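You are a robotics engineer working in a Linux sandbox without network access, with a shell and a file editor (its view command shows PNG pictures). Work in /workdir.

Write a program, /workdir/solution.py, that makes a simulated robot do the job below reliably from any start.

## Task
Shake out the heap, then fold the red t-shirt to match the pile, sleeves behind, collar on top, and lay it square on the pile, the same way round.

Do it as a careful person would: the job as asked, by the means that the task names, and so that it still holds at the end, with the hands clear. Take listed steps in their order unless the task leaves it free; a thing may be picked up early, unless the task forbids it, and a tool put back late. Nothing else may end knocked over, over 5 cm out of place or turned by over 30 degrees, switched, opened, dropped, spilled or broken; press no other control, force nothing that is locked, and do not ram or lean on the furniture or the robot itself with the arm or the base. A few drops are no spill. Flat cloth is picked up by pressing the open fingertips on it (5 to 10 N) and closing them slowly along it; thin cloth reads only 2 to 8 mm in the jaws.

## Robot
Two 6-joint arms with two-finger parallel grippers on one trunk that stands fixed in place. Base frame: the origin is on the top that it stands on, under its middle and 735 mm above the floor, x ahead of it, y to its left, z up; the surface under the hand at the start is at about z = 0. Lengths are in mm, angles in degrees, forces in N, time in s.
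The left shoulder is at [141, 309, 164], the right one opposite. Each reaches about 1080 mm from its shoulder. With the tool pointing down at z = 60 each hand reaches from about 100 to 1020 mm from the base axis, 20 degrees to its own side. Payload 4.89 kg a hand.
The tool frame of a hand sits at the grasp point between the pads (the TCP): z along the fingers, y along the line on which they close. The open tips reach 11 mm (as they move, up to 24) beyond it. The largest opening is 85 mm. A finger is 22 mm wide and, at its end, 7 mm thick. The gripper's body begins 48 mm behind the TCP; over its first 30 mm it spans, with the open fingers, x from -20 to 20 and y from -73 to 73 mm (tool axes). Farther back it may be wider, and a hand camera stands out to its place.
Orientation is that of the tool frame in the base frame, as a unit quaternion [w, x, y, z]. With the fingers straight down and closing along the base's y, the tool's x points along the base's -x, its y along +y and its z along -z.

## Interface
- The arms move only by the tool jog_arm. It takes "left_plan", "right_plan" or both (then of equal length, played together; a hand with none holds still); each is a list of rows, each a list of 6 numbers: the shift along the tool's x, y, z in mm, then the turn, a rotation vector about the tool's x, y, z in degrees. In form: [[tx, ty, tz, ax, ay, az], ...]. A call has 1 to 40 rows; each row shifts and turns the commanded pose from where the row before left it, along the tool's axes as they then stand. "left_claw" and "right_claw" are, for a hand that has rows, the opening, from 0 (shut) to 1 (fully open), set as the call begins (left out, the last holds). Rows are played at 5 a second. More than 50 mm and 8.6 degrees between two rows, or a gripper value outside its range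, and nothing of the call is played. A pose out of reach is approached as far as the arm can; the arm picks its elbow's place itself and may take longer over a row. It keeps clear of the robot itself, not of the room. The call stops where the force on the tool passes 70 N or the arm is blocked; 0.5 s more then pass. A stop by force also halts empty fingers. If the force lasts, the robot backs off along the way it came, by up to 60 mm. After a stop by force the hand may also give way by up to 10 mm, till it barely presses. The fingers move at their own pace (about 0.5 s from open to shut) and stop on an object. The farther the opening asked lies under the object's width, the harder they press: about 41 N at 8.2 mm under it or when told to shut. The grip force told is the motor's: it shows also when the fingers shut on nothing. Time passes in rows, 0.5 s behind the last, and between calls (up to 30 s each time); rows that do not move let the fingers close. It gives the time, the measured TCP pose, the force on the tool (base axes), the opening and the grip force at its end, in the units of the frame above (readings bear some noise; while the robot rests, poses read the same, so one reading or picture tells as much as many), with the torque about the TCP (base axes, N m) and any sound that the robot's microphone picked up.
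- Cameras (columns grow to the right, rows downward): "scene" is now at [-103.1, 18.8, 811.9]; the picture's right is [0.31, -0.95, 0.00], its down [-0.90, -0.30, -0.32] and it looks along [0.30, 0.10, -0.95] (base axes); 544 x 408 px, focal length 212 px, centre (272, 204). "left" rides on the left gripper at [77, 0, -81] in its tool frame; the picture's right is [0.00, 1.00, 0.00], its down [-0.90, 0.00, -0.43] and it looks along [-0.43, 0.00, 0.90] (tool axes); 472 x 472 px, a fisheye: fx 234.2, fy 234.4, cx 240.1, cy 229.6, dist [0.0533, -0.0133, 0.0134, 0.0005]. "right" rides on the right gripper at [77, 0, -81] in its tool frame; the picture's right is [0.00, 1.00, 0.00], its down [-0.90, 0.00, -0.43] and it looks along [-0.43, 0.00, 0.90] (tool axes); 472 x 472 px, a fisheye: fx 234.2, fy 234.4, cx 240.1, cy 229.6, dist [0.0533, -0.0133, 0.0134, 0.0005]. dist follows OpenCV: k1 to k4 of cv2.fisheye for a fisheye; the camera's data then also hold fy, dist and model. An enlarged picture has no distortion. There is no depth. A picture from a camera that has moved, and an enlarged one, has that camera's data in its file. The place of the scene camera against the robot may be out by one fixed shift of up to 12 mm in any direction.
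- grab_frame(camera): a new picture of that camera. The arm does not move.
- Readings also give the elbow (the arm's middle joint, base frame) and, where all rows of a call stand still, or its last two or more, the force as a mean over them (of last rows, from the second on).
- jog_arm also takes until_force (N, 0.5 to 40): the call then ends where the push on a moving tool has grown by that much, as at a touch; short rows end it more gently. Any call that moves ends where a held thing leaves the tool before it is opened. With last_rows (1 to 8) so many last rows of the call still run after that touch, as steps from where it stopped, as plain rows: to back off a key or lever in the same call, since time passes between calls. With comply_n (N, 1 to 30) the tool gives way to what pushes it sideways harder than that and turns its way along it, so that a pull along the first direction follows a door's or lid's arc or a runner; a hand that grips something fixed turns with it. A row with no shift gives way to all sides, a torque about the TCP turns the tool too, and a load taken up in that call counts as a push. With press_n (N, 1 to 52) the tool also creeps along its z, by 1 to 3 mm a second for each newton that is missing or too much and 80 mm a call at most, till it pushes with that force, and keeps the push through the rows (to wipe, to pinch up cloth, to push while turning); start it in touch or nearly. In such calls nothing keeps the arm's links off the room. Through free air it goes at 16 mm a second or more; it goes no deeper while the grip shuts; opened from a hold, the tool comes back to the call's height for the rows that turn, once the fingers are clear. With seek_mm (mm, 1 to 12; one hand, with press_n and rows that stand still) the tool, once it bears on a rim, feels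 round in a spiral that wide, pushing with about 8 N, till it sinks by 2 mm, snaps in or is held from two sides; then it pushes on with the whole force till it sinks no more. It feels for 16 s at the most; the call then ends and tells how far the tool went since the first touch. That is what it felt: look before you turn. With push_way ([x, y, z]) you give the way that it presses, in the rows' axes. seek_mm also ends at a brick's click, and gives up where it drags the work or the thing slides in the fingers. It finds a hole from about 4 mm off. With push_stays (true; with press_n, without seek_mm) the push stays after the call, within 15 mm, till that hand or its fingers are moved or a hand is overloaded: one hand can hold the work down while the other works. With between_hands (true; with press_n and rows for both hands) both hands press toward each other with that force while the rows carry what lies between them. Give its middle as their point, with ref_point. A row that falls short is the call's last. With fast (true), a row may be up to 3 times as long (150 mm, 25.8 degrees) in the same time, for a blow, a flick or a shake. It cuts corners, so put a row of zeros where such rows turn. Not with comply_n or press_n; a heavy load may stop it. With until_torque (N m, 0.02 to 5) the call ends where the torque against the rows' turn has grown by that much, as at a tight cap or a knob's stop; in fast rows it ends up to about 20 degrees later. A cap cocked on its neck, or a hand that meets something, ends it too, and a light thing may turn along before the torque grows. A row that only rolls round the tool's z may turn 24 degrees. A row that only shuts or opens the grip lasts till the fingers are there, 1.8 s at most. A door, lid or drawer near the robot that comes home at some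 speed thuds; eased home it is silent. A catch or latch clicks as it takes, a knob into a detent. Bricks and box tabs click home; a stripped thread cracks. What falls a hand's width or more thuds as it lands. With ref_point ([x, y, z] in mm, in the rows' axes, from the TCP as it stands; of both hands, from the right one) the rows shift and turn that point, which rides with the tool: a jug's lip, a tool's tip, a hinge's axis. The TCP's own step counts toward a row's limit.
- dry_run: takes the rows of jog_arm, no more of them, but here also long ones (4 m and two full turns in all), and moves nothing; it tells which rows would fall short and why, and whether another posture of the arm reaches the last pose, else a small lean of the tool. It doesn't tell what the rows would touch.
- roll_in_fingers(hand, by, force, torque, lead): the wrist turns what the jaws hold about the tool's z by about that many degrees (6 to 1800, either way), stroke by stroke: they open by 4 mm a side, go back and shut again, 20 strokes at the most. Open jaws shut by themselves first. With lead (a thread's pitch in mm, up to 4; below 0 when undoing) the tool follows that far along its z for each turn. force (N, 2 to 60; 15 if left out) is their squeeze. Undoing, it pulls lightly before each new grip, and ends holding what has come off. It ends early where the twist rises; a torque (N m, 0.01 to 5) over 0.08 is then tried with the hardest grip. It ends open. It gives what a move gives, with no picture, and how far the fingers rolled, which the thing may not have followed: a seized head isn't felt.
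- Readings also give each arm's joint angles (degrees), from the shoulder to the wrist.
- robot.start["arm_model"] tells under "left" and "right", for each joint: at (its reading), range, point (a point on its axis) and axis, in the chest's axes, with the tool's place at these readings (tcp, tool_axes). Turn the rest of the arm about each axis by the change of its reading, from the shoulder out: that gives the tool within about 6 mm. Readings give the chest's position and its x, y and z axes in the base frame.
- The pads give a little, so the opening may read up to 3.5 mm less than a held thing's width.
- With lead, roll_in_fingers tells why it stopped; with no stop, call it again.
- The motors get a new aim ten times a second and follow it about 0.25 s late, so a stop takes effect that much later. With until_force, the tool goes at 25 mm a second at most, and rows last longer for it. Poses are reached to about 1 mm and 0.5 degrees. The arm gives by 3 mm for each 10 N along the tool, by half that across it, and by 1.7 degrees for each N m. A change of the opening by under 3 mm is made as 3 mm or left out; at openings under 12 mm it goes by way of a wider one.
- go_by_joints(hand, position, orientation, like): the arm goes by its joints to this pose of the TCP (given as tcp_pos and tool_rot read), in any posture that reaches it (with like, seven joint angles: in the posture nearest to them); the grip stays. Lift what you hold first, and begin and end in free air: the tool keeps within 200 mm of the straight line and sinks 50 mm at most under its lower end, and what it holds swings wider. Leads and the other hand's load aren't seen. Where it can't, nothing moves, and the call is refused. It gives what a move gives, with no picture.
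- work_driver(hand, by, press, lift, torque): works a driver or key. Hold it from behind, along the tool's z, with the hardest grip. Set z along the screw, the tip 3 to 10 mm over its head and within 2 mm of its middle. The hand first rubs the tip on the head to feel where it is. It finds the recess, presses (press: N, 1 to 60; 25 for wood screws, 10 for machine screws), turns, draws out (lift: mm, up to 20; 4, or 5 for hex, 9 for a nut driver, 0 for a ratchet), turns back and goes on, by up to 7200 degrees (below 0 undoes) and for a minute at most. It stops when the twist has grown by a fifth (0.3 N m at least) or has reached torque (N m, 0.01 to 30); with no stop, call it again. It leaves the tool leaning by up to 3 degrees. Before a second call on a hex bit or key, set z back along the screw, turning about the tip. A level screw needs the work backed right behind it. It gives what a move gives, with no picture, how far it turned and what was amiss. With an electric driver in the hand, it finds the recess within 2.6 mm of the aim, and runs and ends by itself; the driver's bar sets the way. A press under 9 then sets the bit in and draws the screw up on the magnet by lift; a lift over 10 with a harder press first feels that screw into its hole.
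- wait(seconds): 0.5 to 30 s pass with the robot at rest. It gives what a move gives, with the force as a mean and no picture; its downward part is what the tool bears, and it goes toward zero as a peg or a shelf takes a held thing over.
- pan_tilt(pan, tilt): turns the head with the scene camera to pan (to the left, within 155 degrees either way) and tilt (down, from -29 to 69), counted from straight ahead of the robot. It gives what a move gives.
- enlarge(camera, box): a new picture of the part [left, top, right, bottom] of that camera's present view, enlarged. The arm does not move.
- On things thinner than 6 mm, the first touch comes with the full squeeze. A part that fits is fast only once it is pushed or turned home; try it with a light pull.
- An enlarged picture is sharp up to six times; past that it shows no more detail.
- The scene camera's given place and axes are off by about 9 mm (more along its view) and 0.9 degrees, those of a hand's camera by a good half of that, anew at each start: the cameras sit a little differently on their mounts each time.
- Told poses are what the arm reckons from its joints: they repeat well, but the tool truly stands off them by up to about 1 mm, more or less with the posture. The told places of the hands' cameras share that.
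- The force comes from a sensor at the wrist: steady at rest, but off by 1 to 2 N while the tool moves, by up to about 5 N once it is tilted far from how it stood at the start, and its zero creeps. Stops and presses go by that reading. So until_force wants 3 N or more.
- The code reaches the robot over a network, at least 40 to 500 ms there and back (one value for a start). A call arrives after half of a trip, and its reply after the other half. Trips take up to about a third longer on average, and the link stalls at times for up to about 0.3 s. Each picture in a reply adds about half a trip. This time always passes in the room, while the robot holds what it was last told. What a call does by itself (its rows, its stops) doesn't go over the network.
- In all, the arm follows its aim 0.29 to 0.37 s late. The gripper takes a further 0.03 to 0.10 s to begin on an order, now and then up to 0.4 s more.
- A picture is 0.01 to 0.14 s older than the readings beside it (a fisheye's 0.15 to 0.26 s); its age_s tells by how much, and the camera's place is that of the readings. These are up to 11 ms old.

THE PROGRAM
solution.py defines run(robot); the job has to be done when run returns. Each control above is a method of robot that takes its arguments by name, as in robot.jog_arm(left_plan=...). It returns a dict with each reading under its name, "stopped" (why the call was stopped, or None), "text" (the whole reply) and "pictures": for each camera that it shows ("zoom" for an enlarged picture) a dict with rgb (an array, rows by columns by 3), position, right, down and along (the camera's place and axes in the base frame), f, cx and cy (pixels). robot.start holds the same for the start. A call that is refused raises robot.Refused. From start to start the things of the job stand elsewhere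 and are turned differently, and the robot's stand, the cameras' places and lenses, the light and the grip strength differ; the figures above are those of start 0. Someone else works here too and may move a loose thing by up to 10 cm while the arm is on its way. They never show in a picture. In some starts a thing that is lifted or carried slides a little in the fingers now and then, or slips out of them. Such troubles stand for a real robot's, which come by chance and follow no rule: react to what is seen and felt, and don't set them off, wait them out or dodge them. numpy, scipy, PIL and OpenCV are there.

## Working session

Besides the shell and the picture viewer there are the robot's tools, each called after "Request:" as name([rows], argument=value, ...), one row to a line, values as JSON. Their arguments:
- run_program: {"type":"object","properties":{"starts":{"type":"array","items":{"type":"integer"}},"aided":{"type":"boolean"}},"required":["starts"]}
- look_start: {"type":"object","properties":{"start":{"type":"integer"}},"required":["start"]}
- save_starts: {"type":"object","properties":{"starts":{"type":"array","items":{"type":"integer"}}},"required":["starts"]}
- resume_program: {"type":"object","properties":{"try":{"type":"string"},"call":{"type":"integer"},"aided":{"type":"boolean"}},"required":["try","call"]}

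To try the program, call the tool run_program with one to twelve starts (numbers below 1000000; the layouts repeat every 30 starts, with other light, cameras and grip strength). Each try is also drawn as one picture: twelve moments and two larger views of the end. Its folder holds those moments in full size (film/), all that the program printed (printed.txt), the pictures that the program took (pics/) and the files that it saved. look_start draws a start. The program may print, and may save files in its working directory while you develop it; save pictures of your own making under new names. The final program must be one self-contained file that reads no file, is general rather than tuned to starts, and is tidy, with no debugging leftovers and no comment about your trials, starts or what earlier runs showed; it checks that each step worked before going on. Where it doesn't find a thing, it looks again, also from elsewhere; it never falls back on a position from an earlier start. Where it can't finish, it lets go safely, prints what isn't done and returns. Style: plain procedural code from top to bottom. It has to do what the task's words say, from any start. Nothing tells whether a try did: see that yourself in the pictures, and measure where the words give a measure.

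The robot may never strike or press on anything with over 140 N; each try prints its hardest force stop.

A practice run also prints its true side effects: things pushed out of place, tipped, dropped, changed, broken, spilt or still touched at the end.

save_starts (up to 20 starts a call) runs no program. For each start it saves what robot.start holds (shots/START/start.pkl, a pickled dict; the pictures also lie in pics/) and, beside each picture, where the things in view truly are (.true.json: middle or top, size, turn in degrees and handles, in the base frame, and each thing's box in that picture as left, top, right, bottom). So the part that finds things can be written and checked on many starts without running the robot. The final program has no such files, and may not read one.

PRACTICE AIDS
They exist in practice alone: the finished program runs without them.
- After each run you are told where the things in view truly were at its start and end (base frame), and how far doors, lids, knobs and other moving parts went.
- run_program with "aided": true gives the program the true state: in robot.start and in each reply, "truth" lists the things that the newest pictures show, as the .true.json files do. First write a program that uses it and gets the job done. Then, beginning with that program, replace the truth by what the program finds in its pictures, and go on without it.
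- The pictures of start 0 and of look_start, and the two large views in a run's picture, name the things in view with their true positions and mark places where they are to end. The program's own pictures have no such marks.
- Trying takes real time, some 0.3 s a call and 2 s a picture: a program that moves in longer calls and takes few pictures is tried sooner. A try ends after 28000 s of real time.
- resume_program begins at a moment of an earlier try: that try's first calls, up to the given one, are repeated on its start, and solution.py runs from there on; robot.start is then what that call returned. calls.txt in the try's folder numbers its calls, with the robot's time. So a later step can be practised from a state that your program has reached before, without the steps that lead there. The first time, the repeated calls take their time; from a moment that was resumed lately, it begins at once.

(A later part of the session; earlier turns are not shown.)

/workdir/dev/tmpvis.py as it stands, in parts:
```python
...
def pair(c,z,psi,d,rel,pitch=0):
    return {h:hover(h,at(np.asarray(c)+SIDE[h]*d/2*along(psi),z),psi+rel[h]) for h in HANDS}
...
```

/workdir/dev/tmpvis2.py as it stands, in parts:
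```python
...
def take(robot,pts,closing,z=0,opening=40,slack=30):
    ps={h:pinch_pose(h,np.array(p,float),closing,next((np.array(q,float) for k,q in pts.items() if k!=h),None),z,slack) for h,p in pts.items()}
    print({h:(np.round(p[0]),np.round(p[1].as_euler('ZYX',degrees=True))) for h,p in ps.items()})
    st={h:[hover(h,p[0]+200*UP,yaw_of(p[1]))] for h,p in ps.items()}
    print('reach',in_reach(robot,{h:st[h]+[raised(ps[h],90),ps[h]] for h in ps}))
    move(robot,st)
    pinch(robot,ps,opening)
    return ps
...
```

View /tmp/t.png

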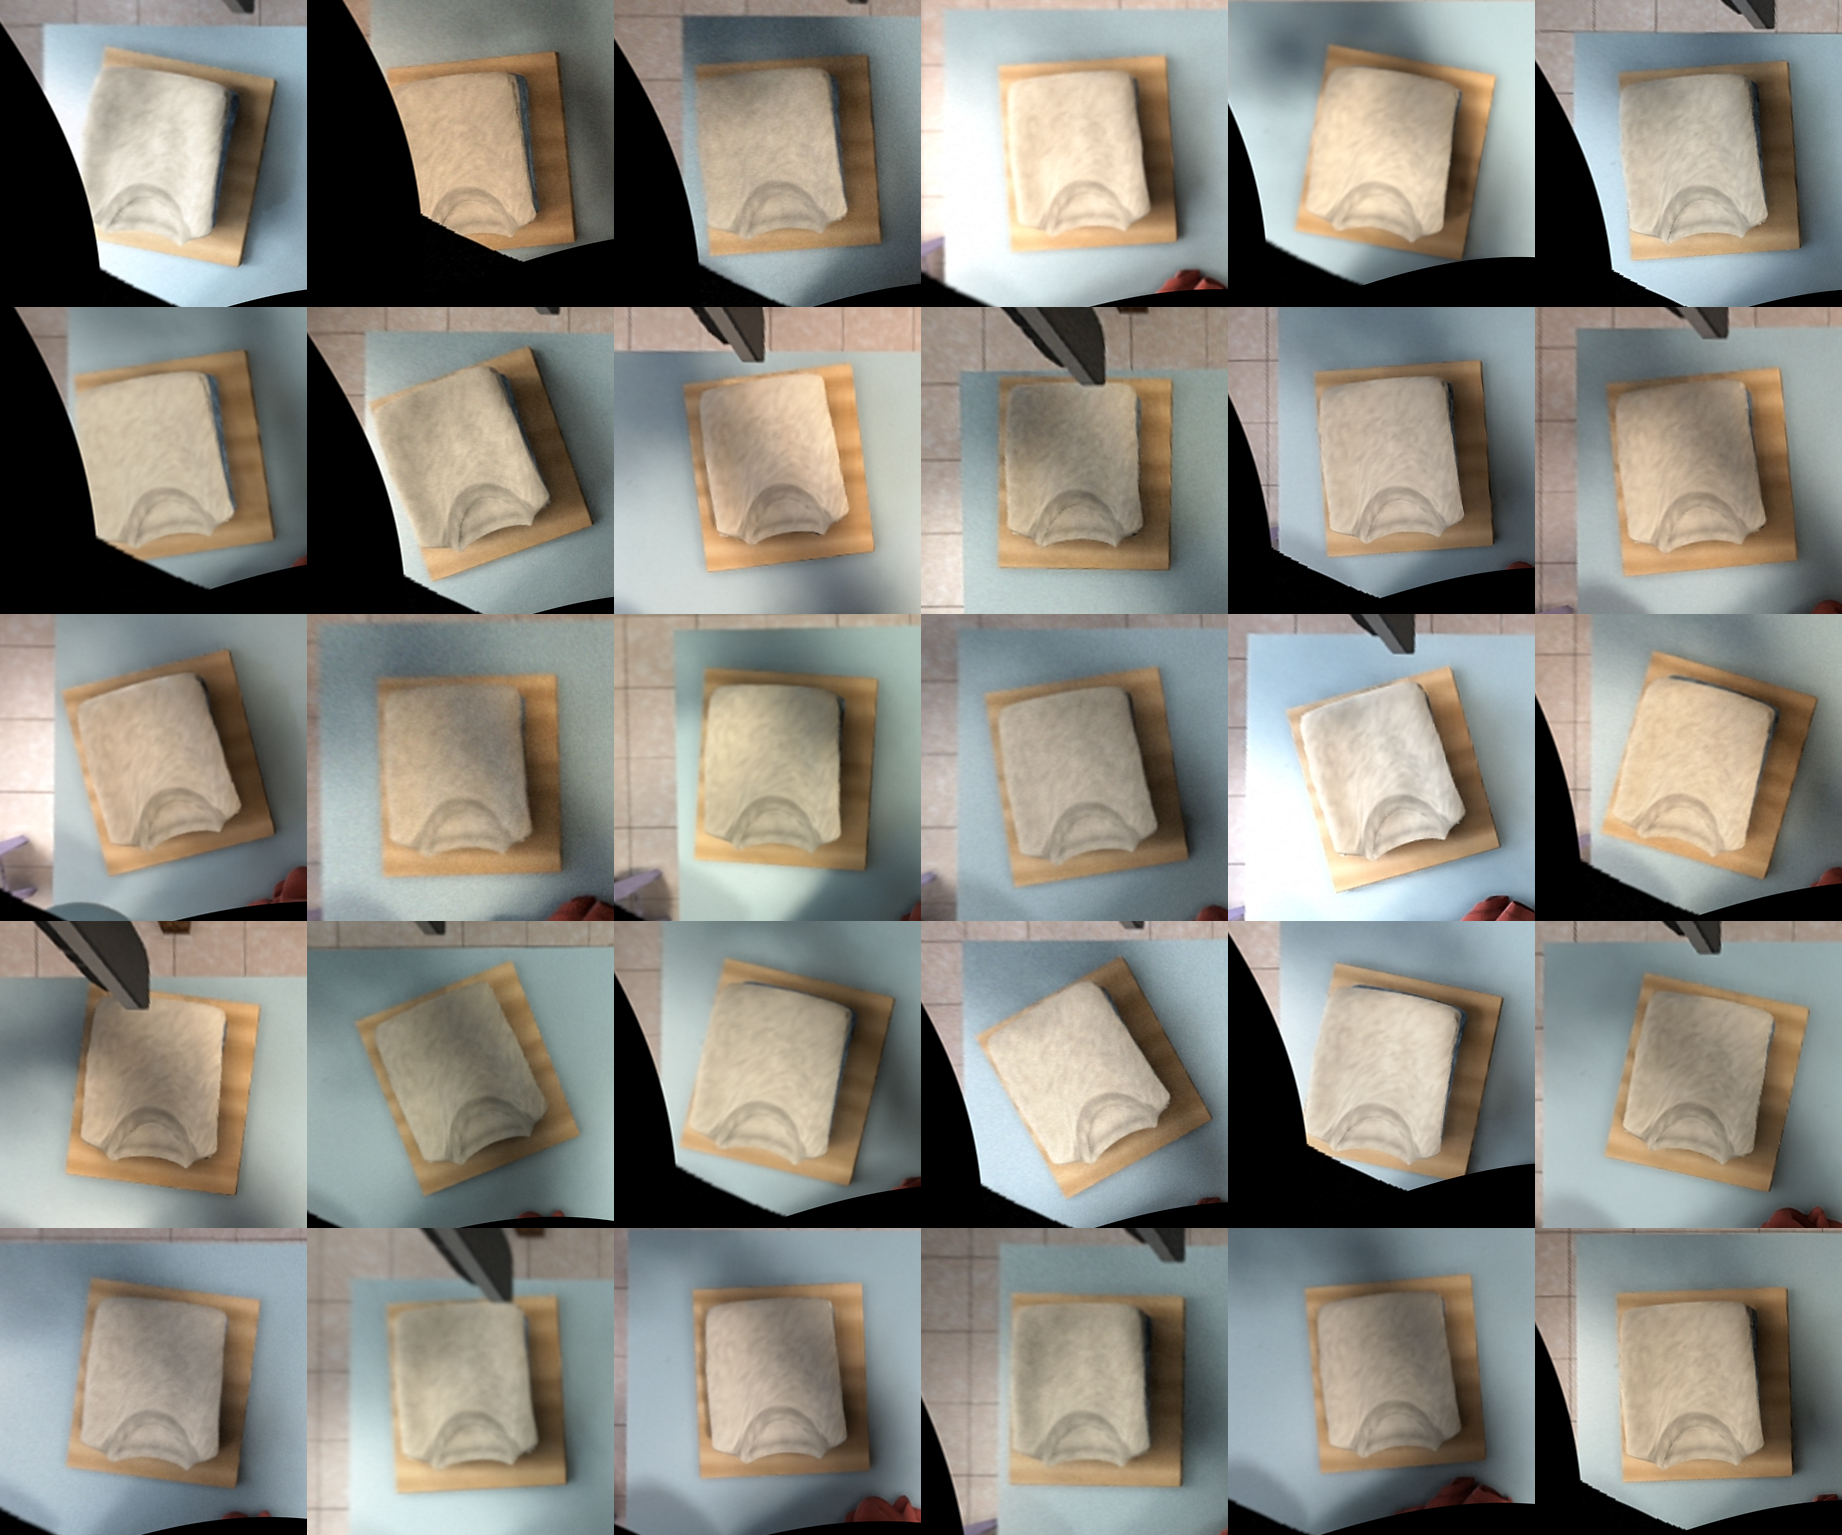

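```bash
mkdir -p /workdir/src; cd /workdir; cat > src/a_arms.py <<'EOF'
"""Shakes out the red t-shirt, folds it like the shirts on the pile and lays it on top of them."""
from itertools import combinations

import cv2
import numpy as np
from scipy import ndimage
from scipy.optimize import least_squares
from scipy.spatial.transform import Rotation

HANDS = ("left", "right")
SIDE = {"left": 1, "right": -1}
ARM_BASE = {"left": np.array([60.0, 420.0]), "right": np.array([60.0, -420.0])}
TIP = 23.0                      # from the TCP to the ends of the nearly shut fingers
UP = np.array([0.0, 0.0, 1.0])

BOARD_TOP, PILE_TOP = 10.0, 52.0
PILE_LENGTH, PILE_WIDTH = 229.0, 189.0
SHIRT_LENGTH, SHIRT_WIDTH = 408.0, 306.0

now = {}                        # the robot's latest readings
room = {}                       # what has been seen of the table and the pile


class Trouble(Exception):
    """A step did not work out."""


# ---------------------------------------------------------------- small geometry

def unit(v):
    return np.asarray(v, float) / (np.linalg.norm(v) + 1e-9)


def distance(a, b):
    return np.linalg.norm(np.subtract(a, b))


def heading(v):
    return np.degrees(np.arctan2(v[1], v[0]))


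def along(angle):
    return np.array([np.cos(np.radians(angle)), np.sin(np.radians(angle))])


def wrap(angle):
    return (angle + 180) % 360 - 180


def at(xy, z):
    return np.array([xy[0], xy[1], z], float)


def to_table(frame, points):
    """Points given along and across a frame (x, y, heading), in the base frame."""
    return frame[:2] + np.asarray(points, float) @ np.array([along(frame[2]), along(frame[2] + 90)])


def to_frame(frame, points):
    return (np.asarray(points, float) - frame[:2]) @ np.array([along(frame[2]), along(frame[2] + 90)]).T


# ---------------------------------------------------------------- arms
# A pose is the place of a hand's fingertips and the rotation of its tool.

def note(reply):
    now.update(reply)
    return reply


def pose(hand):
    w, x, y, z = now[hand + "_tool_rot"]
    rot = Rotation.from_quat([x, y, z, w])
    return now[hand + "_tcp_pos"] + TIP * rot.apply(UP), rot


def shifted(hand_pose, by):
    return hand_pose[0] + by, hand_pose[1]


def down(yaw, pitch=0.0):
    """Fingers down, closing across `yaw`, their tips swung toward `yaw` by `pitch`."""
    return Rotation.from_euler("ZY", [yaw, 180 - pitch], degrees=True)


def yaw_of(rot):
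    return heading(rot.apply([0, 1, 0])) - 90


def leaning(rot, toward, angle):
    """The rotation with the wrist leant over the fingertips toward a level direction."""
    return Rotation.from_rotvec(np.cross(UP, at(unit(toward), 0)) * np.radians(angle)) * rot


def posture(hand, p, rot):
    """The wrist's distance from the base axis and from the shoulder, the elbow's x and the last joint's angle."""
    fingers = rot.apply(UP)
    wrist = p - (242 + TIP) * fingers - at(ARM_BASE[hand], 164)
    radius = np.hypot(*wrist[:2])
    ahead = at(along(heading(wrist) + SIDE[hand] * np.degrees(np.arcsin(134 / max(radius, 134)))), 0)
    link = unit(np.cross(fingers, np.cross(UP, ahead)))
    out, up = (wrist - 100 * link) @ ahead, (wrist - 100 * link)[2]
    span = np.hypot(out, up)
    rise = np.arctan2(up, out) + np.arccos(np.clip((425 ** 2 + span ** 2 - 392 ** 2) / (850 * span), -1, 1))
    roll = heading(rot.inv().apply(-link))
    return radius, span, ARM_BASE[hand][0] + 425 * np.cos(rise) * ahead[0], roll


def comfortable(hand, p, rot):
    """Whether the arm takes this pose well within its limits and with its elbow over the table."""
    radius, span, elbow_x, roll = posture(hand, p, rot)
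    return radius > 175 and 170 < span < 785 and abs(roll) < 162 and elbow_x > (-70 if hand == "left" else -220)


def hover(hand, p, yaw):
    """A pose at p, leaning to or from the arm's base as little as reach allows."""
    p = np.asarray(p, float)
    for lean in sorted(range(-70, 71, 5), key=abs):
        rot = leaning(down(yaw), p[:2] - ARM_BASE[hand], lean)
        if comfortable(hand, p, rot):
            return p, rot
    raise Trouble(f"the {hand} hand cannot reach {np.round(p)}")


def leg(hand, a, b):
    """The way from pose a to pose b as a function of 0..1, and its turn in degrees; the wrist avoids its stop."""
    first, last = a[1].apply(UP), b[1].apply(UP)
    swing = unit(np.cross(first, last)) * np.arccos(np.clip(first @ last, -1, 1))
    short = ((Rotation.from_rotvec(swing) * a[1]).inv() * b[1]).as_rotvec()[2]

    def way(spin, t):
        return a[0] + (b[0] - a[0]) * t, Rotation.from_rotvec(swing * t) * a[1] * Rotation.from_rotvec(UP * spin * t)

    middle = (posture(hand, *a)[3] + posture(hand, *b)[3]) / 2
    spin = min(short, short - np.copysign(2 * np.pi, short), key=lambda s: abs(posture(hand, *way(s, 0.5))[3] - middle))
    return lambda t: way(spin, t), np.degrees(np.hypot(np.linalg.norm(swing), spin))


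def route(stations, step=45, turn=8.2, ease=1):
    """Row-sized poses through the stations (each a pose by hand), the hands in step with each other.

    A running mean over `ease` rows rounds the path; over one swing of the hanging shirt (5 rows) it keeps it still.
    """
    paths = {h: [pose(h)] for h in stations[0]}
    for station in stations:
        legs = {h: leg(h, paths[h][-1], station[h]) for h in paths}
        count = max(max(distance(station[h][0], paths[h][-1][0]) / step, legs[h][1] / turn) for h in paths)
        count = max(1, int(np.ceil(count)))
        for h in paths:
            paths[h] += [legs[h][0](k / count) for k in range(1, count + 1)]
    for h, path in paths.items():
        path = path[:1] * (ease - 1) + path[1:] + path[-1:] * (ease - 1)
        windows = [path[i:i + ease] for i in range(len(path) - ease + 1)]
        paths[h] = [(np.mean([p for p, _ in w], 0), Rotation.concatenate([r for _, r in w]).mean()) for w in windows]
    return paths


def as_rows(hand, path):
    tools = [(p - TIP * rot.apply(UP), rot) for p, rot in [pose(hand)] + path]
    return [np.r_[r0.inv().apply(p1 - p0), (r0.inv() * r1).as_rotvec(degrees=True)].tolist()
            for (p0, r0), (p1, r1) in zip(tools, tools[1:])]


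def play(robot, paths, opening=None, fast=False):
    """Plays the poses row by row; `opening` (mm) is set as they begin."""
    rows = {h: as_rows(h, path) for h, path in paths.items()}
    for first in range(0, max(map(len, rows.values())), 40):
        call = {h + "_plan": r[first:first + 40] for h, r in rows.items()}
        if opening is not None:
            call.update({h + "_claw": opening / 85 for h in rows})
        reply = note(robot.jog_arm(fast=fast, **call))
        if reply["stopped"]:
            raise Trouble(reply["stopped"])


def move(robot, stations, opening=None, step=45, ease=1):
    play(robot, route(stations, step, ease=ease), opening)


def in_reach(robot, stations):
    """Asks the robot whether it can pass through these stations without meeting itself."""
    paths = route(stations, step=200, turn=45)
    try:
        return "fall short" not in robot.dry_run(**{h + "_plan": as_rows(h, p) for h, p in paths.items()})["text"]
    except robot.Refused:
        return False


def nudge(robot, hands, shifts, **options):
    """Plays shifts from where the hands stand, one a row."""
    play(robot, {h: [shifted(pose(h), by) for by in shifts] for h in hands}, **options)


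def holds(hand):
    return 1.2 < now[hand + "_gripper_width"] < 22


def check_hold(hands):
    if not all(map(holds, hands)):
        raise Trouble("the cloth is not in the fingers")


def pinch_pose(hand, p, closing, other=None, slack=30):
    """The pose that sets both fingertips down round p, closing as nearly along `closing` as reach allows.

    The hand's camera is kept away from the point `other`, where the other hand works.
    """
    options = []
    for yaw in (heading(closing) + 90, heading(closing) - 90):
        for off in range(-slack, slack + 1, 15):
            cost = 0.8 * abs(off) + 0.02 * abs(wrap(yaw + off - heading(p[:2] - ARM_BASE[hand])))
            if other is not None:
                cost += 60 * max(0, -along(yaw + off) @ unit((other - p)[:2]))
            options += [(cost + abs(pitch), yaw + off, pitch) for pitch in range(-40, 41, 5)]
    for _, yaw, pitch in sorted(options):
        grip = p + UP * 11 * abs(np.sin(np.radians(pitch))), down(yaw, pitch)
        if comfortable(hand, *grip) and comfortable(hand, *shifted(grip, 90 * UP)):
            return grip
    raise Trouble(f"the {hand} hand cannot pinch at {np.round(p)}")


def approach(grips):
    return [{h: hover(h, g[0] + 190 * UP, yaw_of(g[1])) for h, g in grips.items()},
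            {h: shifted(g, 90 * UP) for h, g in grips.items()},
            {h: shifted(g, 25 * UP) for h, g in grips.items()}]


def plan_grips(robot, choices, closing, slack=30):
    """Pinch poses for the first of the choices (each a point by hand) that the arms can take."""
    for points in choices:
        try:
            others = dict(zip(points, reversed(points.values()))) if len(points) > 1 else {}
            grips = {h: pinch_pose(h, p, closing, others.get(h), slack) for h, p in points.items()}
            if in_reach(robot, approach(grips) + [grips]):
                return grips
        except Trouble:
            continue
    raise Trouble("the cloth is out of reach there")


def pinch(robot, grips, opening):
    """Presses the open fingertips on the cloth and shuts them along it."""
    move(robot, approach(grips), opening)
    if any(distance(pose(h)[0], g[0] + 25 * UP) > 12 for h, g in grips.items()):
        raise Trouble("the hands did not get to the cloth")
    move(robot, [grips], step=13)
    nudge(robot, grips, [0 * UP], opening=0)
    check_hold(grips)


def let_go(robot, hands, onward=(0, 0), opening=34):
    """Opens the fingers and draws them up, and a little onward so that the cloth falls that way."""
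    steps = ((0, 0), (8, 5), (20, 17), (32, 50), (32, 90))
    nudge(robot, hands, [at(on * unit(onward), up) for on, up in steps], opening=opening)


def shake(robot, hands, stroke, times):
    nudge(robot, hands, [k * np.array(stroke) for k in [1, -1] * times + [0, 0]], fast=True)
    check_hold(hands)
EOF
cat > src/b_see.py <<'EOF'


# ---------------------------------------------------------------- seeing
# A plan is a picture of the table from straight above, one pixel a millimetre.

ORIGIN = np.array([-80, -740])
GRID = np.moveaxis(np.mgrid[-80:700, -740:560], 0, -1).astype(np.float32)
WORK = np.array([400.0, -190.0])        # the middle of the free part of the table
LOOKOUTS = (WORK, np.array([150.0, 100.0]), np.array([400.0, 240.0]), np.array([400.0, -480.0]))


def project(camera, points):
    axes = np.array([camera["right"], camera["down"], camera["along"]], np.float32)
    seen = (points - np.float32(camera["position"])) @ axes.T
    flat = seen[..., :2] / np.maximum(seen[..., 2:], 1e-3)
    if camera.get("model") == "fisheye":
        radius = np.linalg.norm(flat, axis=-1, keepdims=True) + 1e-9
        angle = np.arctan(radius)
        flat *= angle * np.polyval([*camera["dist"][::-1], 1], angle ** 2) / radius
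    return np.float32(flat * [camera["f"], camera.get("fy", camera["f"])] + [camera["cx"], camera["cy"]])


def plan_of(pictures, z):
    """Blends the pictures into a plan of the level z."""
    points = np.dstack([GRID, np.full(GRID.shape[:2], z, np.float32)])
    total, weights = 0, 1e-6
    for camera in pictures:
        pixels = project(camera, points) - 0.5
        margin = np.minimum(pixels, np.float32(camera["rgb"].shape[1::-1]) - 1 - pixels)
        weight = np.clip(np.minimum(margin[..., :1], margin[..., 1:]), 0, 30)
        total = total + weight * cv2.remap(np.ascontiguousarray(camera["rgb"]), pixels, None, cv2.INTER_LINEAR)
        weights = weights + weight
    return total / weights


def blurred(image, sigma):
    return cv2.GaussianBlur(np.float32(image), (0, 0), sigma)


def sample(image, points):
    return ndimage.map_coordinates(image, np.moveaxis(points - ORIGIN, -1, 0), order=1, mode="nearest")


def region(x_from, x_to, y_from, y_to):
    return (GRID[..., 0] > x_from) & (GRID[..., 0] < x_to) & (GRID[..., 1] > y_from) & (GRID[..., 1] < y_to)


def largest(mask, clean=3):
    """The largest patch of the mask, with specks dropped and holes filled."""
    kernel = cv2.getStructuringElement(cv2.MORPH_ELLIPSE, (clean, clean))
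    mask = cv2.morphologyEx(cv2.morphologyEx(np.uint8(mask), cv2.MORPH_OPEN, kernel), cv2.MORPH_CLOSE, kernel)
    patch = np.zeros_like(mask)
    contours = cv2.findContours(mask, cv2.RETR_EXTERNAL, cv2.CHAIN_APPROX_NONE)[0]
    if contours:
        cv2.fillPoly(patch, [max(contours, key=cv2.contourArea)], 1)
    return patch > 0


def shirt_masks(plan):
    """The shirt, and the yellow print on its front."""
    r, g, b = cv2.split(blurred(plan, 1.0))
    red = (r > 1.4 * g + 3) & (np.abs(g - b) < 0.3 * (r - b))
    yellow = (g - b > 0.66 * (r - b)) & (r - b > 0.42 * r + 10)
    both = cv2.morphologyEx(np.uint8(red | yellow), cv2.MORPH_CLOSE, np.ones((5, 5), np.uint8)) > 0
    shirt = largest(both & region(-80, room["edge"] + 60, -725, 480))
    return shirt, yellow & shirt


def warmth(plan):
    """How much warmer each colour is than that of the table."""
    r, _, b = cv2.split(blurred(plan, 1.5))
    value = np.log((r + 2) / (b + 2))
    return value - np.median(value[region(60, 580, -500, 440) & (b > 20) & (value < 0.3)])


def rectangle(points, near):
    """The frame (x, y, heading) and size of the tightest rectangle, its heading within 45 degrees of `near`."""
    middle, _, angle = cv2.minAreaRect(np.float32(points))
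    frame = np.array([*middle, near + (angle - near + 45) % 90 - 45])
    return frame, np.ptp(to_frame(frame, points), axis=0)


def picture_from_above(robot, xy):
    """Brings the right hand's camera over a point, with the left hand out of its way."""
    aside = (540, 260, 350) if xy[1] < -60 else (500, 580, 330)
    move(robot, [{"left": hover("left", aside, -10), "right": hover("right", at(xy + (77, 0), 375), 0)}], 40)
    return note(robot.grab_frame(camera="right"))["pictures"]["right"]


def close_ups(robot, camera, points, tiles):
    """Enlarged pictures, tiles by tiles of them, that together show the points."""
    pixels = project(camera, points)
    size = min(np.ptp(pixels, axis=0).max() + 24, 440)
    corner, half = (pixels.min(0) + pixels.max(0) - size) / 2, size / tiles / 2 + 8
    middles = [np.clip(corner + np.add(tile, 0.5) * size / tiles, half, 471 - half) for tile in np.ndindex(tiles, tiles)]
    return [note(robot.enlarge(camera="right", box=[int(v) for v in (*(m - half), *(m + half))]))["pictures"]["zoom"]
            for m in middles]


def find_table_edge(robot):
    """The x at which the table's colour ends."""
    strip = np.abs(warmth(plan_of([picture_from_above(robot, WORK)], 0)))[:, 240:740] < 0.15
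    beyond = (strip.mean(1) < 0.3) & (GRID[:, 0, 0] > 500)
    if not beyond.any():
        raise Trouble("the table's far edge is not in sight")
    room["edge"] = float(GRID[beyond.argmax(), 0, 0])


def board_in(picture):
    """The wooden board under the pile, as a mask with its middle filled."""
    plan = plan_of([picture], BOARD_TOP)
    r, g, b = cv2.split(blurred(plan, 1.5))
    wood = (warmth(plan) > 0.55) & (np.abs(g - b - 0.5 * (r - b)) < 0.15 * (r - b))
    wood = largest(wood & region(100, room["edge"] + 5, -150, 500), 5)
    board = np.zeros(wood.shape, np.uint8)
    if wood.any():
        cv2.fillConvexPoly(board, cv2.convexHull(cv2.findNonZero(np.uint8(wood))), 1)
    return board > 0


def pile_in(picture, board):
    """The frame and size of the pile's top shirt, which is paler than the wood round it."""
    warm = warmth(plan_of([picture], PILE_TOP - 8))
    levels = np.uint8(np.clip(warm[board], 0, 1) * 255)
    limit = cv2.threshold(levels[levels > 20], 0, 255, cv2.THRESH_OTSU)[0] / 255
    top = largest((warm < limit) & (warm > limit - 0.5) & ndimage.binary_erosion(board, iterations=14), 9)
    return rectangle(GRID[top], 0) if top.any() else (np.zeros(3), np.zeros(2))


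def find_pile(robot):
    """Measures where the pile stands, from straight above it."""
    over = room["pile"][:2] if "pile" in room else LOOKOUTS[2]
    for other in ((60, -60), (-60, 60), (0, -150), (60, 60)):
        picture = picture_from_above(robot, over)
        board = board_in(picture)
        if board.sum() < 30000:
            over = LOOKOUTS[2] + other
            continue
        frame, size = pile_in(picture, board)
        if distance(GRID[board].mean(0), over) < 45 and np.all(np.abs(size - (PILE_LENGTH, PILE_WIDTH)) < 16):
            room.update(pile=frame, board=board)
            return
        over = GRID[board].mean(0) + np.multiply(other, 0.3)
    raise Trouble("the pile is not to be found")


def support(xy):
    """The height of what the cloth lies on at a point, taken generously."""
    if np.all(np.abs(to_frame(room["pile"], xy)) < (PILE_LENGTH / 2 + 25, PILE_WIDTH / 2 + 25)):
        return PILE_TOP
    return BOARD_TOP if np.linalg.norm(GRID[room["board"]] - xy, axis=1).min() < 22 else 0.0


def view_of(pictures, z):
    plan = plan_of(pictures, z)
    mask, emblem = shirt_masks(plan)
    if not mask.any():
        raise Trouble("the shirt has gone from the picture")
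    contour = cv2.findContours(np.uint8(mask), cv2.RETR_EXTERNAL, cv2.CHAIN_APPROX_NONE)[0][0]
    return {"plan": plan, "mask": mask, "outline": contour[:, 0, ::-1] + np.float32(ORIGIN), "front": emblem.sum() > 500}


def look(robot, first=WORK, z=4, tiles=2):
    """A sharp plan of the shirt, wherever it lies, with its mask and outline."""
    for over in (first, *LOOKOUTS):
        picture = picture_from_above(robot, over)
        points = GRID[shirt_masks(plan_of([picture], z))[0]]
        if len(points) > 18000 and distance(points.mean(0), over) > 190:
            picture = picture_from_above(robot, np.clip(points.mean(0), (120, -480), (450, 300)))
            points = GRID[shirt_masks(plan_of([picture], z))[0]]
        if len(points) > 18000:
            return view_of(close_ups(robot, picture, np.insert(points[::20], 2, z, axis=1), tiles), z)
    raise Trouble("the shirt is not to be found")
EOF
cat > src/c_shape.py <<'EOF'


# ---------------------------------------------------------------- the shirt's shape
# The shirt's frame stands in the middle of its hem and heads toward its collar.

HALF_BODY = ([(0, 0), (0, 153), (215, 155)], [(366, 137), (400, 60), (408, 50), (396, 35), (392, 0)])


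def spaced(corners, gap=12):
    corners = np.array(corners, float)
    lengths = np.r_[0, np.cumsum(np.linalg.norm(np.diff(corners, axis=0), axis=1))]
    marks = np.arange(gap / 2, lengths[-1], gap)
    return np.c_[np.interp(marks, lengths, corners[:, 0]), np.interp(marks, lengths, corners[:, 1])]


BODY = np.vstack([spaced(part) * (1, side) for part in HALF_BODY for side in (1, -1)])


def inward_at(view, points, scale):
    soft = blurred(view["mask"], scale)
    slopes = np.stack([sample(slope, points) for slope in np.gradient(soft)], -1)
    return slopes / (np.linalg.norm(slopes, axis=-1, keepdims=True) + 1e-9), sample(soft, points)


def tips_of(view):
    """The outline's corners, each with the way into the cloth and its bluntness (0.25 for a right angle)."""
    outline = view["outline"]
    inward, close = inward_at(view, outline, 13)
    wide = inward_at(view, outline, 30)[1]
    found = np.flatnonzero((close == ndimage.minimum_filter1d(close, 41, mode="wrap")) & (close < 0.45))
    return [{"at": outline[i], "inward": inward[i], "blunt": (close[i] + wide[i]) / 2} for i in found]


def lying_flat(view):
    """The shirt's frame if it lies spread out on its front with its collar away from the robot."""
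    gap = ndimage.distance_transform_edt(view["mask"]) - ndimage.distance_transform_edt(~view["mask"])

    def misses(fit):
        return np.r_[sample(gap, to_table(fit, BODY * fit[3:])), 400 * (fit[3:] - 1)]

    guess = np.r_[GRID[view["mask"]].mean(0) - (205, 0), 0, 1, 1]
    fit = least_squares(misses, guess, loss="soft_l1", f_scale=3, x_scale=[1, 1, 0.3, 0.005, 0.005]).x
    miss = np.abs(misses(fit)[:-2])
    flat = np.mean(miss < 10) > 0.88 and miss.max() < 30 and fit[3:].min() > 0.945 and abs(fit[2]) < 20
    return fit[:3] if flat and not view["front"] else None


def edge_at(view, frame, side, u, band=8):
    """How far the cloth reaches to one side of the frame, about u along it."""
    outline = to_frame(frame, view["outline"])
    return np.max(side * outline[np.abs(outline[:, 0] - u) < band, 1], initial=0)


def find_hem(view):
    return None
EOF
cat > src/d_open.py <<'EOF'


# ---------------------------------------------------------------- shaking out
# A line is where the two hands hold the cloth: x, y, z, the heading from the right to the left one, and their distance.

def line_now():
    left, right = pose("left")[0], pose("right")[0]
    return np.array([*(left + right) / 2, 90 + wrap(heading(left - right) - 90), distance(left, right)])


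def twists_of(grips):
    """Each hand's yaw against the line between the two."""
    return {h: yaw_of(g[1]) - heading(grips["left"][0] - grips["right"][0]) for h, g in grips.items()}


def on_line(line, twists):
    return {h: hover(h, line[:3] + at(SIDE[h] * line[4] / 2 * along(line[3]), 0), line[3] + twists[h]) for h in HANDS}


def through(lines, twists):
    """Stations along the lines, close enough that the hands keep their distance as they go round."""
    stations, last = [], line_now()
    for line in np.array(lines, float):
        count = int(abs(line[3] - last[3]) // 35) + 1
        stations += [on_line(last + (line - last) * k / count, twists) for k in range(1, count + 1)]
        last = line
    return stations


def carry(robot, lines, twists, ease=5):
    move(robot, through(lines, twists), opening=0, ease=ease)
    check_hold(HANDS)


def lifted(by):
    return line_now() + (0, 0, by, 0, 0)


def stretch(robot, step):
    """Draws the hands apart till the cloth between them is just taut."""
    way = at(along(line_now()[3]), 0)
    slack = np.subtract(now["right_force"], now["left_force"]) @ way
    for _ in range(20):
        pull = np.subtract(now["right_force"], now["left_force"]) @ way - slack
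        if pull > 1.3 or line_now()[4] > 520:
            break
        play(robot, {h: [shifted(pose(h), SIDE[h] * way * (step if pull < 0.7 else 6))] for h in HANDS})
        check_hold(HANDS)
    return line_now()[4]


def clear_of_pile(half_width):
    """The y at which something of this half width lies beside the pile's board."""
    return min(-160, GRID[room["board"]][:, 1].min() - 25 - half_width)


def grip_point(tip, inset=16):
    xy = tip["at"] + inset * tip["inward"]
    return at(xy, support(xy) - 1)


def either_way(a, b):
    """Both ways to share two points between the hands, the one with the left hand further left first."""
    return [dict(zip(HANDS, pair)) for pair in sorted([(a, b), (b, a)], key=lambda pair: -pair[0][1])]


def hang_by_one(robot, tips):
    """Lifts the shirt by the first of the tips in reach, shakes it and draws it out on the table."""
    for tip in tips:
        try:
            grips = plan_grips(robot, [{"right": grip_point(tip)}], tip["inward"], slack=90)
            break
        except Trouble:
            continue
    else:
        raise Trouble("no part of the shirt is in reach")
    pinch(robot, grips, 36)
    start, yaw = pose("right")[0], yaw_of(pose("right")[1])
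    y = clear_of_pile(-60) + 100
    rising = [shifted(pose("right"), 90 * UP), hover("right", at(start[:2] * 0.8 + WORK * 0.2, 380), yaw),
              hover("right", (410, y - 70, 630), 20)]
    move(robot, [{"right": p} for p in rising], opening=0, ease=3)
    shake(robot, ["right"], (30, 0, 60), 4)
    lowering = [hover("right", p, 0) for p in ((410, y, 530), (410, y - 490, 55), (410, y - 540, 15))]
    move(robot, [{"right": p} for p in lowering], ease=5)
    let_go(robot, ["right"], (0, -1))
    return [np.array([410, y - 540])]


def hang_by_two(robot, pairs):
    """Lifts the shirt by the first pair of tips in reach, shakes it slack, pulls it taut and lays it out."""
    for a, b in pairs:
        try:
            across = along(heading(a["at"] - b["at"]) + 90)
            grips = plan_grips(robot, either_way(grip_point(a), grip_point(b))[:1], across)
            break
        except Trouble:
            continue
    else:
        raise Trouble("no two corners of the shirt are in reach")
    pinch(robot, grips, 36)
    twists, span = twists_of(grips), line_now()[4]
    y = clear_of_pile(230)
    carry(robot, [lifted(100), (400, y + 30, 490, 90, min(span - 10, 220))], twists, ease=3)
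    shake(robot, HANDS, (25, 0, 55), 3)
    carry(robot, [(400, y, 440, 90, span - 15)], twists, ease=3)
    span = stretch(robot, 14)
    shake(robot, HANDS, (15, 0, 40), 2)
    y, end = clear_of_pile(max(span / 2 + 15, 215)), room["edge"] - 60
    drop = 400 if span < 380 else 330
    carry(robot, [(end - drop + 20, y, drop + 10, 90, span)], twists)
    carry(robot, [(end - 50, y, 52, 90, span), (end, y, 8, 90, span)], twists)
    let_go(robot, HANDS, (1, 0))
    return [np.array([end, y + side * span / 2]) for side in (1, -1)]


def hang_by_hem(robot, corners, toward_collar, front_up):
    """Lifts the shirt by its hem, shakes it and lays it on its front, collar away from the robot.

    Where that would need crossed arms it is laid down sideways, from where the hands can take it the other way round.
    """
    line = heading(toward_collar) + (-90 if front_up else 90)
    middle = np.mean(corners, axis=0)
    points = [c + 19 * unit(middle - c) + 14 * toward_collar for c in corners]
    left, right = [at(p, support(p) - 1) for p in sorted(points, key=lambda p: -p @ along(line))]
    choices = [{"left": left, "right": right}] * (abs(wrap(line - 85)) < 115) + [{"left": right, "right": left}]
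    grips = plan_grips(robot, choices, toward_collar, slack=15)
    pinch(robot, grips, 34)
    twists, y = twists_of(grips), clear_of_pile(225)
    carry(robot, [lifted(100), (420, y, 450, 90, line_now()[4] - 12)], twists)
    span = stretch(robot, 7)
    shake(robot, HANDS, (0, 0, 40), 2)
    if distance(grips["left"][0], left) < distance(grips["left"][0], right):
        end = room["edge"] - SHIRT_LENGTH
        carry(robot, [(room["edge"] - 15, y, 410, 90, span)], twists)
        carry(robot, [(end + 55, y, 52, 90, span), (end, y, 6, 90, span)], twists)
        let_go(robot, HANDS, (-1, 0))
        return
    for line in (165, 15, 150, 30):
        way = along(line + 90) * np.sign(along(line + 90)[1])
        end = np.array([390, clear_of_pile(60) + 70]) + way * (0, 0)
        lines = [(*(end - back * way), z, line, span) for back, z in ((350, 410), (50, 52), (0, 8))]
        try:
            stations = through(lines, twists)
        except Trouble:
            continue
        if in_reach(robot, stations):
            carry(robot, lines[:1], twists)
            carry(robot, lines[1:], twists)
            let_go(robot, HANDS, way)
            return
    raise Trouble("the hands cannot turn the shirt round")


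def open_up(robot, view, held):
    """One more go at opening the shirt by what sticks out of it; `held` is where the hands let go of it last."""
    tips = tips_of(view)
    a, b = max(combinations(tips, 2), key=lambda ab: distance(ab[0]["at"], ab[1]["at"]) - 200 * (ab[0]["blunt"] + ab[1]["blunt"]))
    across = along(heading(a["at"] - b["at"]) + 90)
    for tip in tips:
        tip["depth"] = abs((tip["at"] - a["at"]) @ across)
    apexes = sorted((t for t in tips if t["depth"] > 120), key=lambda t: 250 * t["blunt"] - t["depth"])
    if apexes and distance(a["at"], b["at"]) > 330:
        pairs = [(apex, end) for apex in apexes for end in sorted((a, b), key=lambda e: distance(e["at"], apex["at"]))
                 if distance(end["at"], apex["at"]) > 200]
        return hang_by_two(robot, pairs + [(a, b)])
    if distance(a["at"], b["at"]) > 400 and len(held) < 2:
        return hang_by_two(robot, [(a, b)])
    if len(held) == 1:
        return hang_by_one(robot, sorted(tips, key=lambda t: 200 * t["blunt"] - distance(t["at"], held[0])))
    return hang_by_one(robot, sorted(tips, key=lambda t: t["blunt"]))


def shake_out(robot, first):
    """Works the shirt open till it lies flat on its front; gives the view of it and its frame."""
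    view, held = look(robot, first), []
    for _ in range(12):
        frame = lying_flat(view)
        if frame is not None:
            return view, frame
        try:
            hem = find_hem(view)
            if hem:
                hang_by_hem(robot, *hem, view["front"])
                held = []
            else:
                held = open_up(robot, view, held)
        except Trouble as trouble:
            print("trying again:", trouble)
            put_down(robot)
            held = []
        view = look(robot)
    raise Trouble("the shirt would not come to lie flat")


def put_down(robot):
    """Sets whatever is still in the fingers down on the free part of the table and draws the hands up."""
    holding = [h for h in HANDS if holds(h)]
    if holding and min(pose(h)[0][2] for h in holding) > 70:
        spots = {h: WORK + (0, SIDE[h] * 90 * (len(holding) - 1)) for h in holding}
        spots.update({h: WORK + (60, SIDE[h] * 330) for h in HANDS if h not in holding})
        high = {h: hover(h, at(spots[h], max(pose(h)[0][2], 250)), 0) for h in HANDS}
        move(robot, [high, {h: hover(h, at(spots[h] + (60, 0), 40), 0) if h in holding else high[h] for h in HANDS}], ease=3)
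    let_go(robot, HANDS, opening=50)
EOF
cat > src/e_fold.py <<'EOF'


# ---------------------------------------------------------------- folding

def fold_over(robot, choices, closing, opening, end_z):
    """Pinches the cloth and turns it over in a low arc; each choice gives the hands a start and an end point."""
    grips = plan_grips(robot, [{h: ends[0] for h, ends in choice.items()} for choice in choices], closing)
    pinch(robot, grips, opening)
    arcs = {}
    for h, (start, rot) in grips.items():
        end = at(min((ends for c in choices for ends in c.values()), key=lambda ends: distance(ends[0], start))[1], end_z)
        onward, height = (end - start)[:2], max(0.38 * distance(start, end), 26)
        for roll in (40, 30, 20, 10, 0):
            arcs[h] = [(start + (end - start) * t + UP * height * 4 * t * (1 - t), leaning(rot, onward, roll * t))
                       for t in (1 - np.cos(np.pi * np.arange(1, 8) / 7)) / 2]
            if all(comfortable(h, *p) for p in arcs[h]):
                break
    move(robot, [dict(zip(arcs, poses)) for poses in zip(*arcs.values())], opening=0)
    check_hold(grips)
    let_go(robot, grips, onward, opening=30)


def fold_side(robot, view, frame, side):
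    """Folds one side, with its sleeve, onto the back."""
    ways = []
    for u, fold in ((305, PILE_WIDTH / 2 + 11), (26, PILE_WIDTH / 2 - 5)):
        v = edge_at(view, frame, side, u) - 12
        start, end = to_table(frame, [(u, side * v), (u, side * (2 * fold - v))])
        ways.append((at(start, -1), end))
    choices = [dict(zip(HANDS, ways)), dict(zip(HANDS, ways[::-1]))][::side]
    fold_over(robot, choices, along(frame[2] + 90), 30, 17)
    view = look(robot, tiles=1)
    for _ in range(3):
        outline = to_frame(frame, view["outline"]) * (1, side)
        u, v = outline[outline[:, 1].argmax()]
        if v < PILE_WIDTH / 2 + 14:
            return view
        start, end = to_table(frame, [(u, side * (v - 10)), (u, side * (PILE_WIDTH - v - 15))])
        fold_over(robot, [{h: (at(start, 0), end)} for h in HANDS[::side]], along(frame[2] + 90), 30, 20)
        view = look(robot, tiles=1)
    raise Trouble("a side of the shirt does not stay folded")


def fold_hem(robot, view, frame):
    """Folds the hem up onto the back, so far that the shirt is as long as the pile."""
    outline = to_frame(frame, view["outline"])
    hem = np.median(outline[(outline[:, 0] < 60) & (np.abs(outline[:, 1]) < 40), 0]) + 15
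    reach = 2 * (outline[:, 0].max() - PILE_LENGTH - 23) - hem
    ways = {}
    for h in HANDS:
        v = SIDE[h] * (edge_at(view, frame, SIDE[h], 40) - 27)
        start, end = to_table(frame, [(hem, v), (reach, v)])
        ways[h] = (at(start, 0), end)
    fold_over(robot, [ways], along(frame[2]), 36, 30)
    view = look(robot, z=12, tiles=1)
    size = rectangle(view["outline"], frame[2])[1]
    if np.any(np.abs(size - (PILE_LENGTH, PILE_WIDTH)) > 22):
        raise Trouble(f"the folded shirt measures {np.round(size)}")
    return view


# ---------------------------------------------------------------- onto the pile

def lay_on_pile(robot, view, frame):
    """Lifts the folded shirt by its fold, which turns its front up, and lays it collar first on the pile."""
    outline = to_frame(frame, view["outline"])
    fold, length = outline[:, 0].min(), np.ptp(outline[:, 0])
    points = {}
    for h in HANDS:
        v = SIDE[h] * (edge_at(view, frame, SIDE[h], fold + 30) - 22)
        points[h] = at(to_table(frame, (outline[np.abs(outline[:, 1] - v) < 5, 0].min() + 15, v)), 2)
    grips = plan_grips(robot, [points], along(frame[2]), slack=15)
    pinch(robot, grips, 46)
    twists, (x, y, _, line, span), pile = twists_of(grips), line_now(), room["pile"]
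    high = PILE_TOP + length + 20
    carry(robot, [(x + 70, y, 110, line, span), (x + 130, y, high, line, span)], twists, ease=3)
    carry(robot, [(*to_table(pile, (-length / 2 - 5, 0)), high, pile[2] + 90, span)], twists)
    stations = through([(*to_table(pile, (-length / 2, 0)), high - 25, pile[2] + 90, span)], twists)
    for back, z in ((64, 73), (19, 18)):
        stations.append({h: (at(to_table(pile, (length / 2 - back, SIDE[h] * span / 2)), PILE_TOP + z),
                             leaning(down(pile[2] + 90 + twists[h]), along(pile[2]), 30)) for h in HANDS})
    move(robot, stations, step=30, ease=3)
    check_hold(HANDS)
    let_go(robot, HANDS, along(pile[2]), opening=36)


def run(robot):
    note(robot.start)
    try:
        find_table_edge(robot)
        find_pile(robot)
        view, frame = shake_out(robot, LOOKOUTS[1])
        for side in (1, -1):
            view = fold_side(robot, view, frame, side)
        view = fold_hem(robot, view, frame)
        find_pile(robot)
        view = look(robot, z=12, tiles=1)
        lay_on_pile(robot, view, frame)
        look(robot, room["pile"][:2], z=PILE_TOP + 10, tiles=1)
    except Trouble as trouble:
        put_down(robot)
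        print("not done:", trouble)
EOF
cat > src/z_dbg.py <<'EOF'


# ================= DEV ONLY
import time, pickle
DBG={'n':0,'t0':time.time()}
def _red():
    t=[t for t in now.get('truth',[]) if 'red' in t['name']]
    return t[0] if t else None
def _say(*a): print(f"[{now['time']:.0f}s/{time.time()-DBG['t0']:.0f}]",*a)
def _hands(): return ' '.join(f"{h[0]}:{np.round(pose(h)[0]).astype(int).tolist()} Fz{now[h+'_force'][2]} w{now[h+'_gripper_width']} g{now[h+'_grasp_force']}" for h in HANDS if now[h+'_gripper_width']<25)
_view_of=view_of
def view_of(pictures,z):
    v=_view_of(pictures,z); DBG['n']+=1; t=_red()
    pickle.dump({'cams':[{k:x for k,x in p.items()} for p in pictures],'z':z,'truth':now.get('truth'),'edge':room['edge'],'pile':room.get('pile'),'time':now['time']},open(f"view{DBG['n']:02d}.pkl",'wb'))
    _say('view',DBG['n'],'area',v['mask'].sum()//100,'front',v['front'],'open',t and t['lies_open'],'top',t and t['top_z'])
    return v
def _wrap(name,before=None,after=None):
    f=globals()[name]
    def g(*a,**k):
        if before: before(*a,**k)
        r=f(*a,**k)
        if after: after(r,*a,**k)
        return r
    globals()[name]=g
for _n in ('hang_by_one','hang_by_two','hang_by_hem','fold_side','fold_hem','lay_on_pile','put_down'):
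    _wrap(_n,before=lambda *a,_n=_n,**k:_say(_n))
_wrap('pinch',after=lambda r,*a,**k:_say('  pinched',_hands()))
_wrap('let_go',before=lambda *a,**k:_say('  release',_hands()))
def _hang(r,robot,*a,**k):
    note(robot.grab_frame(camera='scene')); t=_red(); _say('  span',round(r),t and t['own_corners'])
_wrap('stretch',after=_hang)
_wrap('find_table_edge',after=lambda r,robot:(_say('edge',room['edge']),robot.pan_tilt(pan=-15,tilt=45)))
_wrap('find_pile',after=lambda r,*a:_say('pile',np.round(room['pile'],1),[(t['centre'],t['yaw']-90) for t in now.get('truth',[]) if 'cream' in t['name']]))
_wrap('pile_in',after=lambda r,*a:_say('  pile size',np.round(r[1])))
_wrap('lying_flat',after=lambda r,*a:r is not None and _say('flat',np.round(r,1)))
_wrap('in_reach',after=lambda r,*a:r or _say('  not in reach'))
EOF
cat > src/z_truthhem.py <<'EOF'
def find_hem(view):
    t=_red()
    if not t: return None
    tips=tips_of(view); H=np.array(t['own_corners'][:2])[:,:2]
    c=[min(tips,key=lambda p:distance(p['at'],h))['at'] for h in H]
    if max(distance(a,b) for a,b in zip(c,H))>35 or distance(*c)<235 or view['mask'].sum()<70000: return None
    n=along(heading(c[0]-c[1])+90); n*=np.sign((GRID[view['mask']].mean(0)-c[0])@n)
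    return c,n
EOF
cat > build.sh <<'EOF'
#!/bin/bash
cd /workdir; cat src/a_arms.py src/b_see.py src/c_shape.py src/d_open.py src/e_fold.py "$@" > solution.py; python3 -c "import solution" && wc -l solution.py
EOF
chmod +x build.sh; ./build.sh src/z_dbg.py src/z_truthhem.py
```

```text
837 solution.py
```

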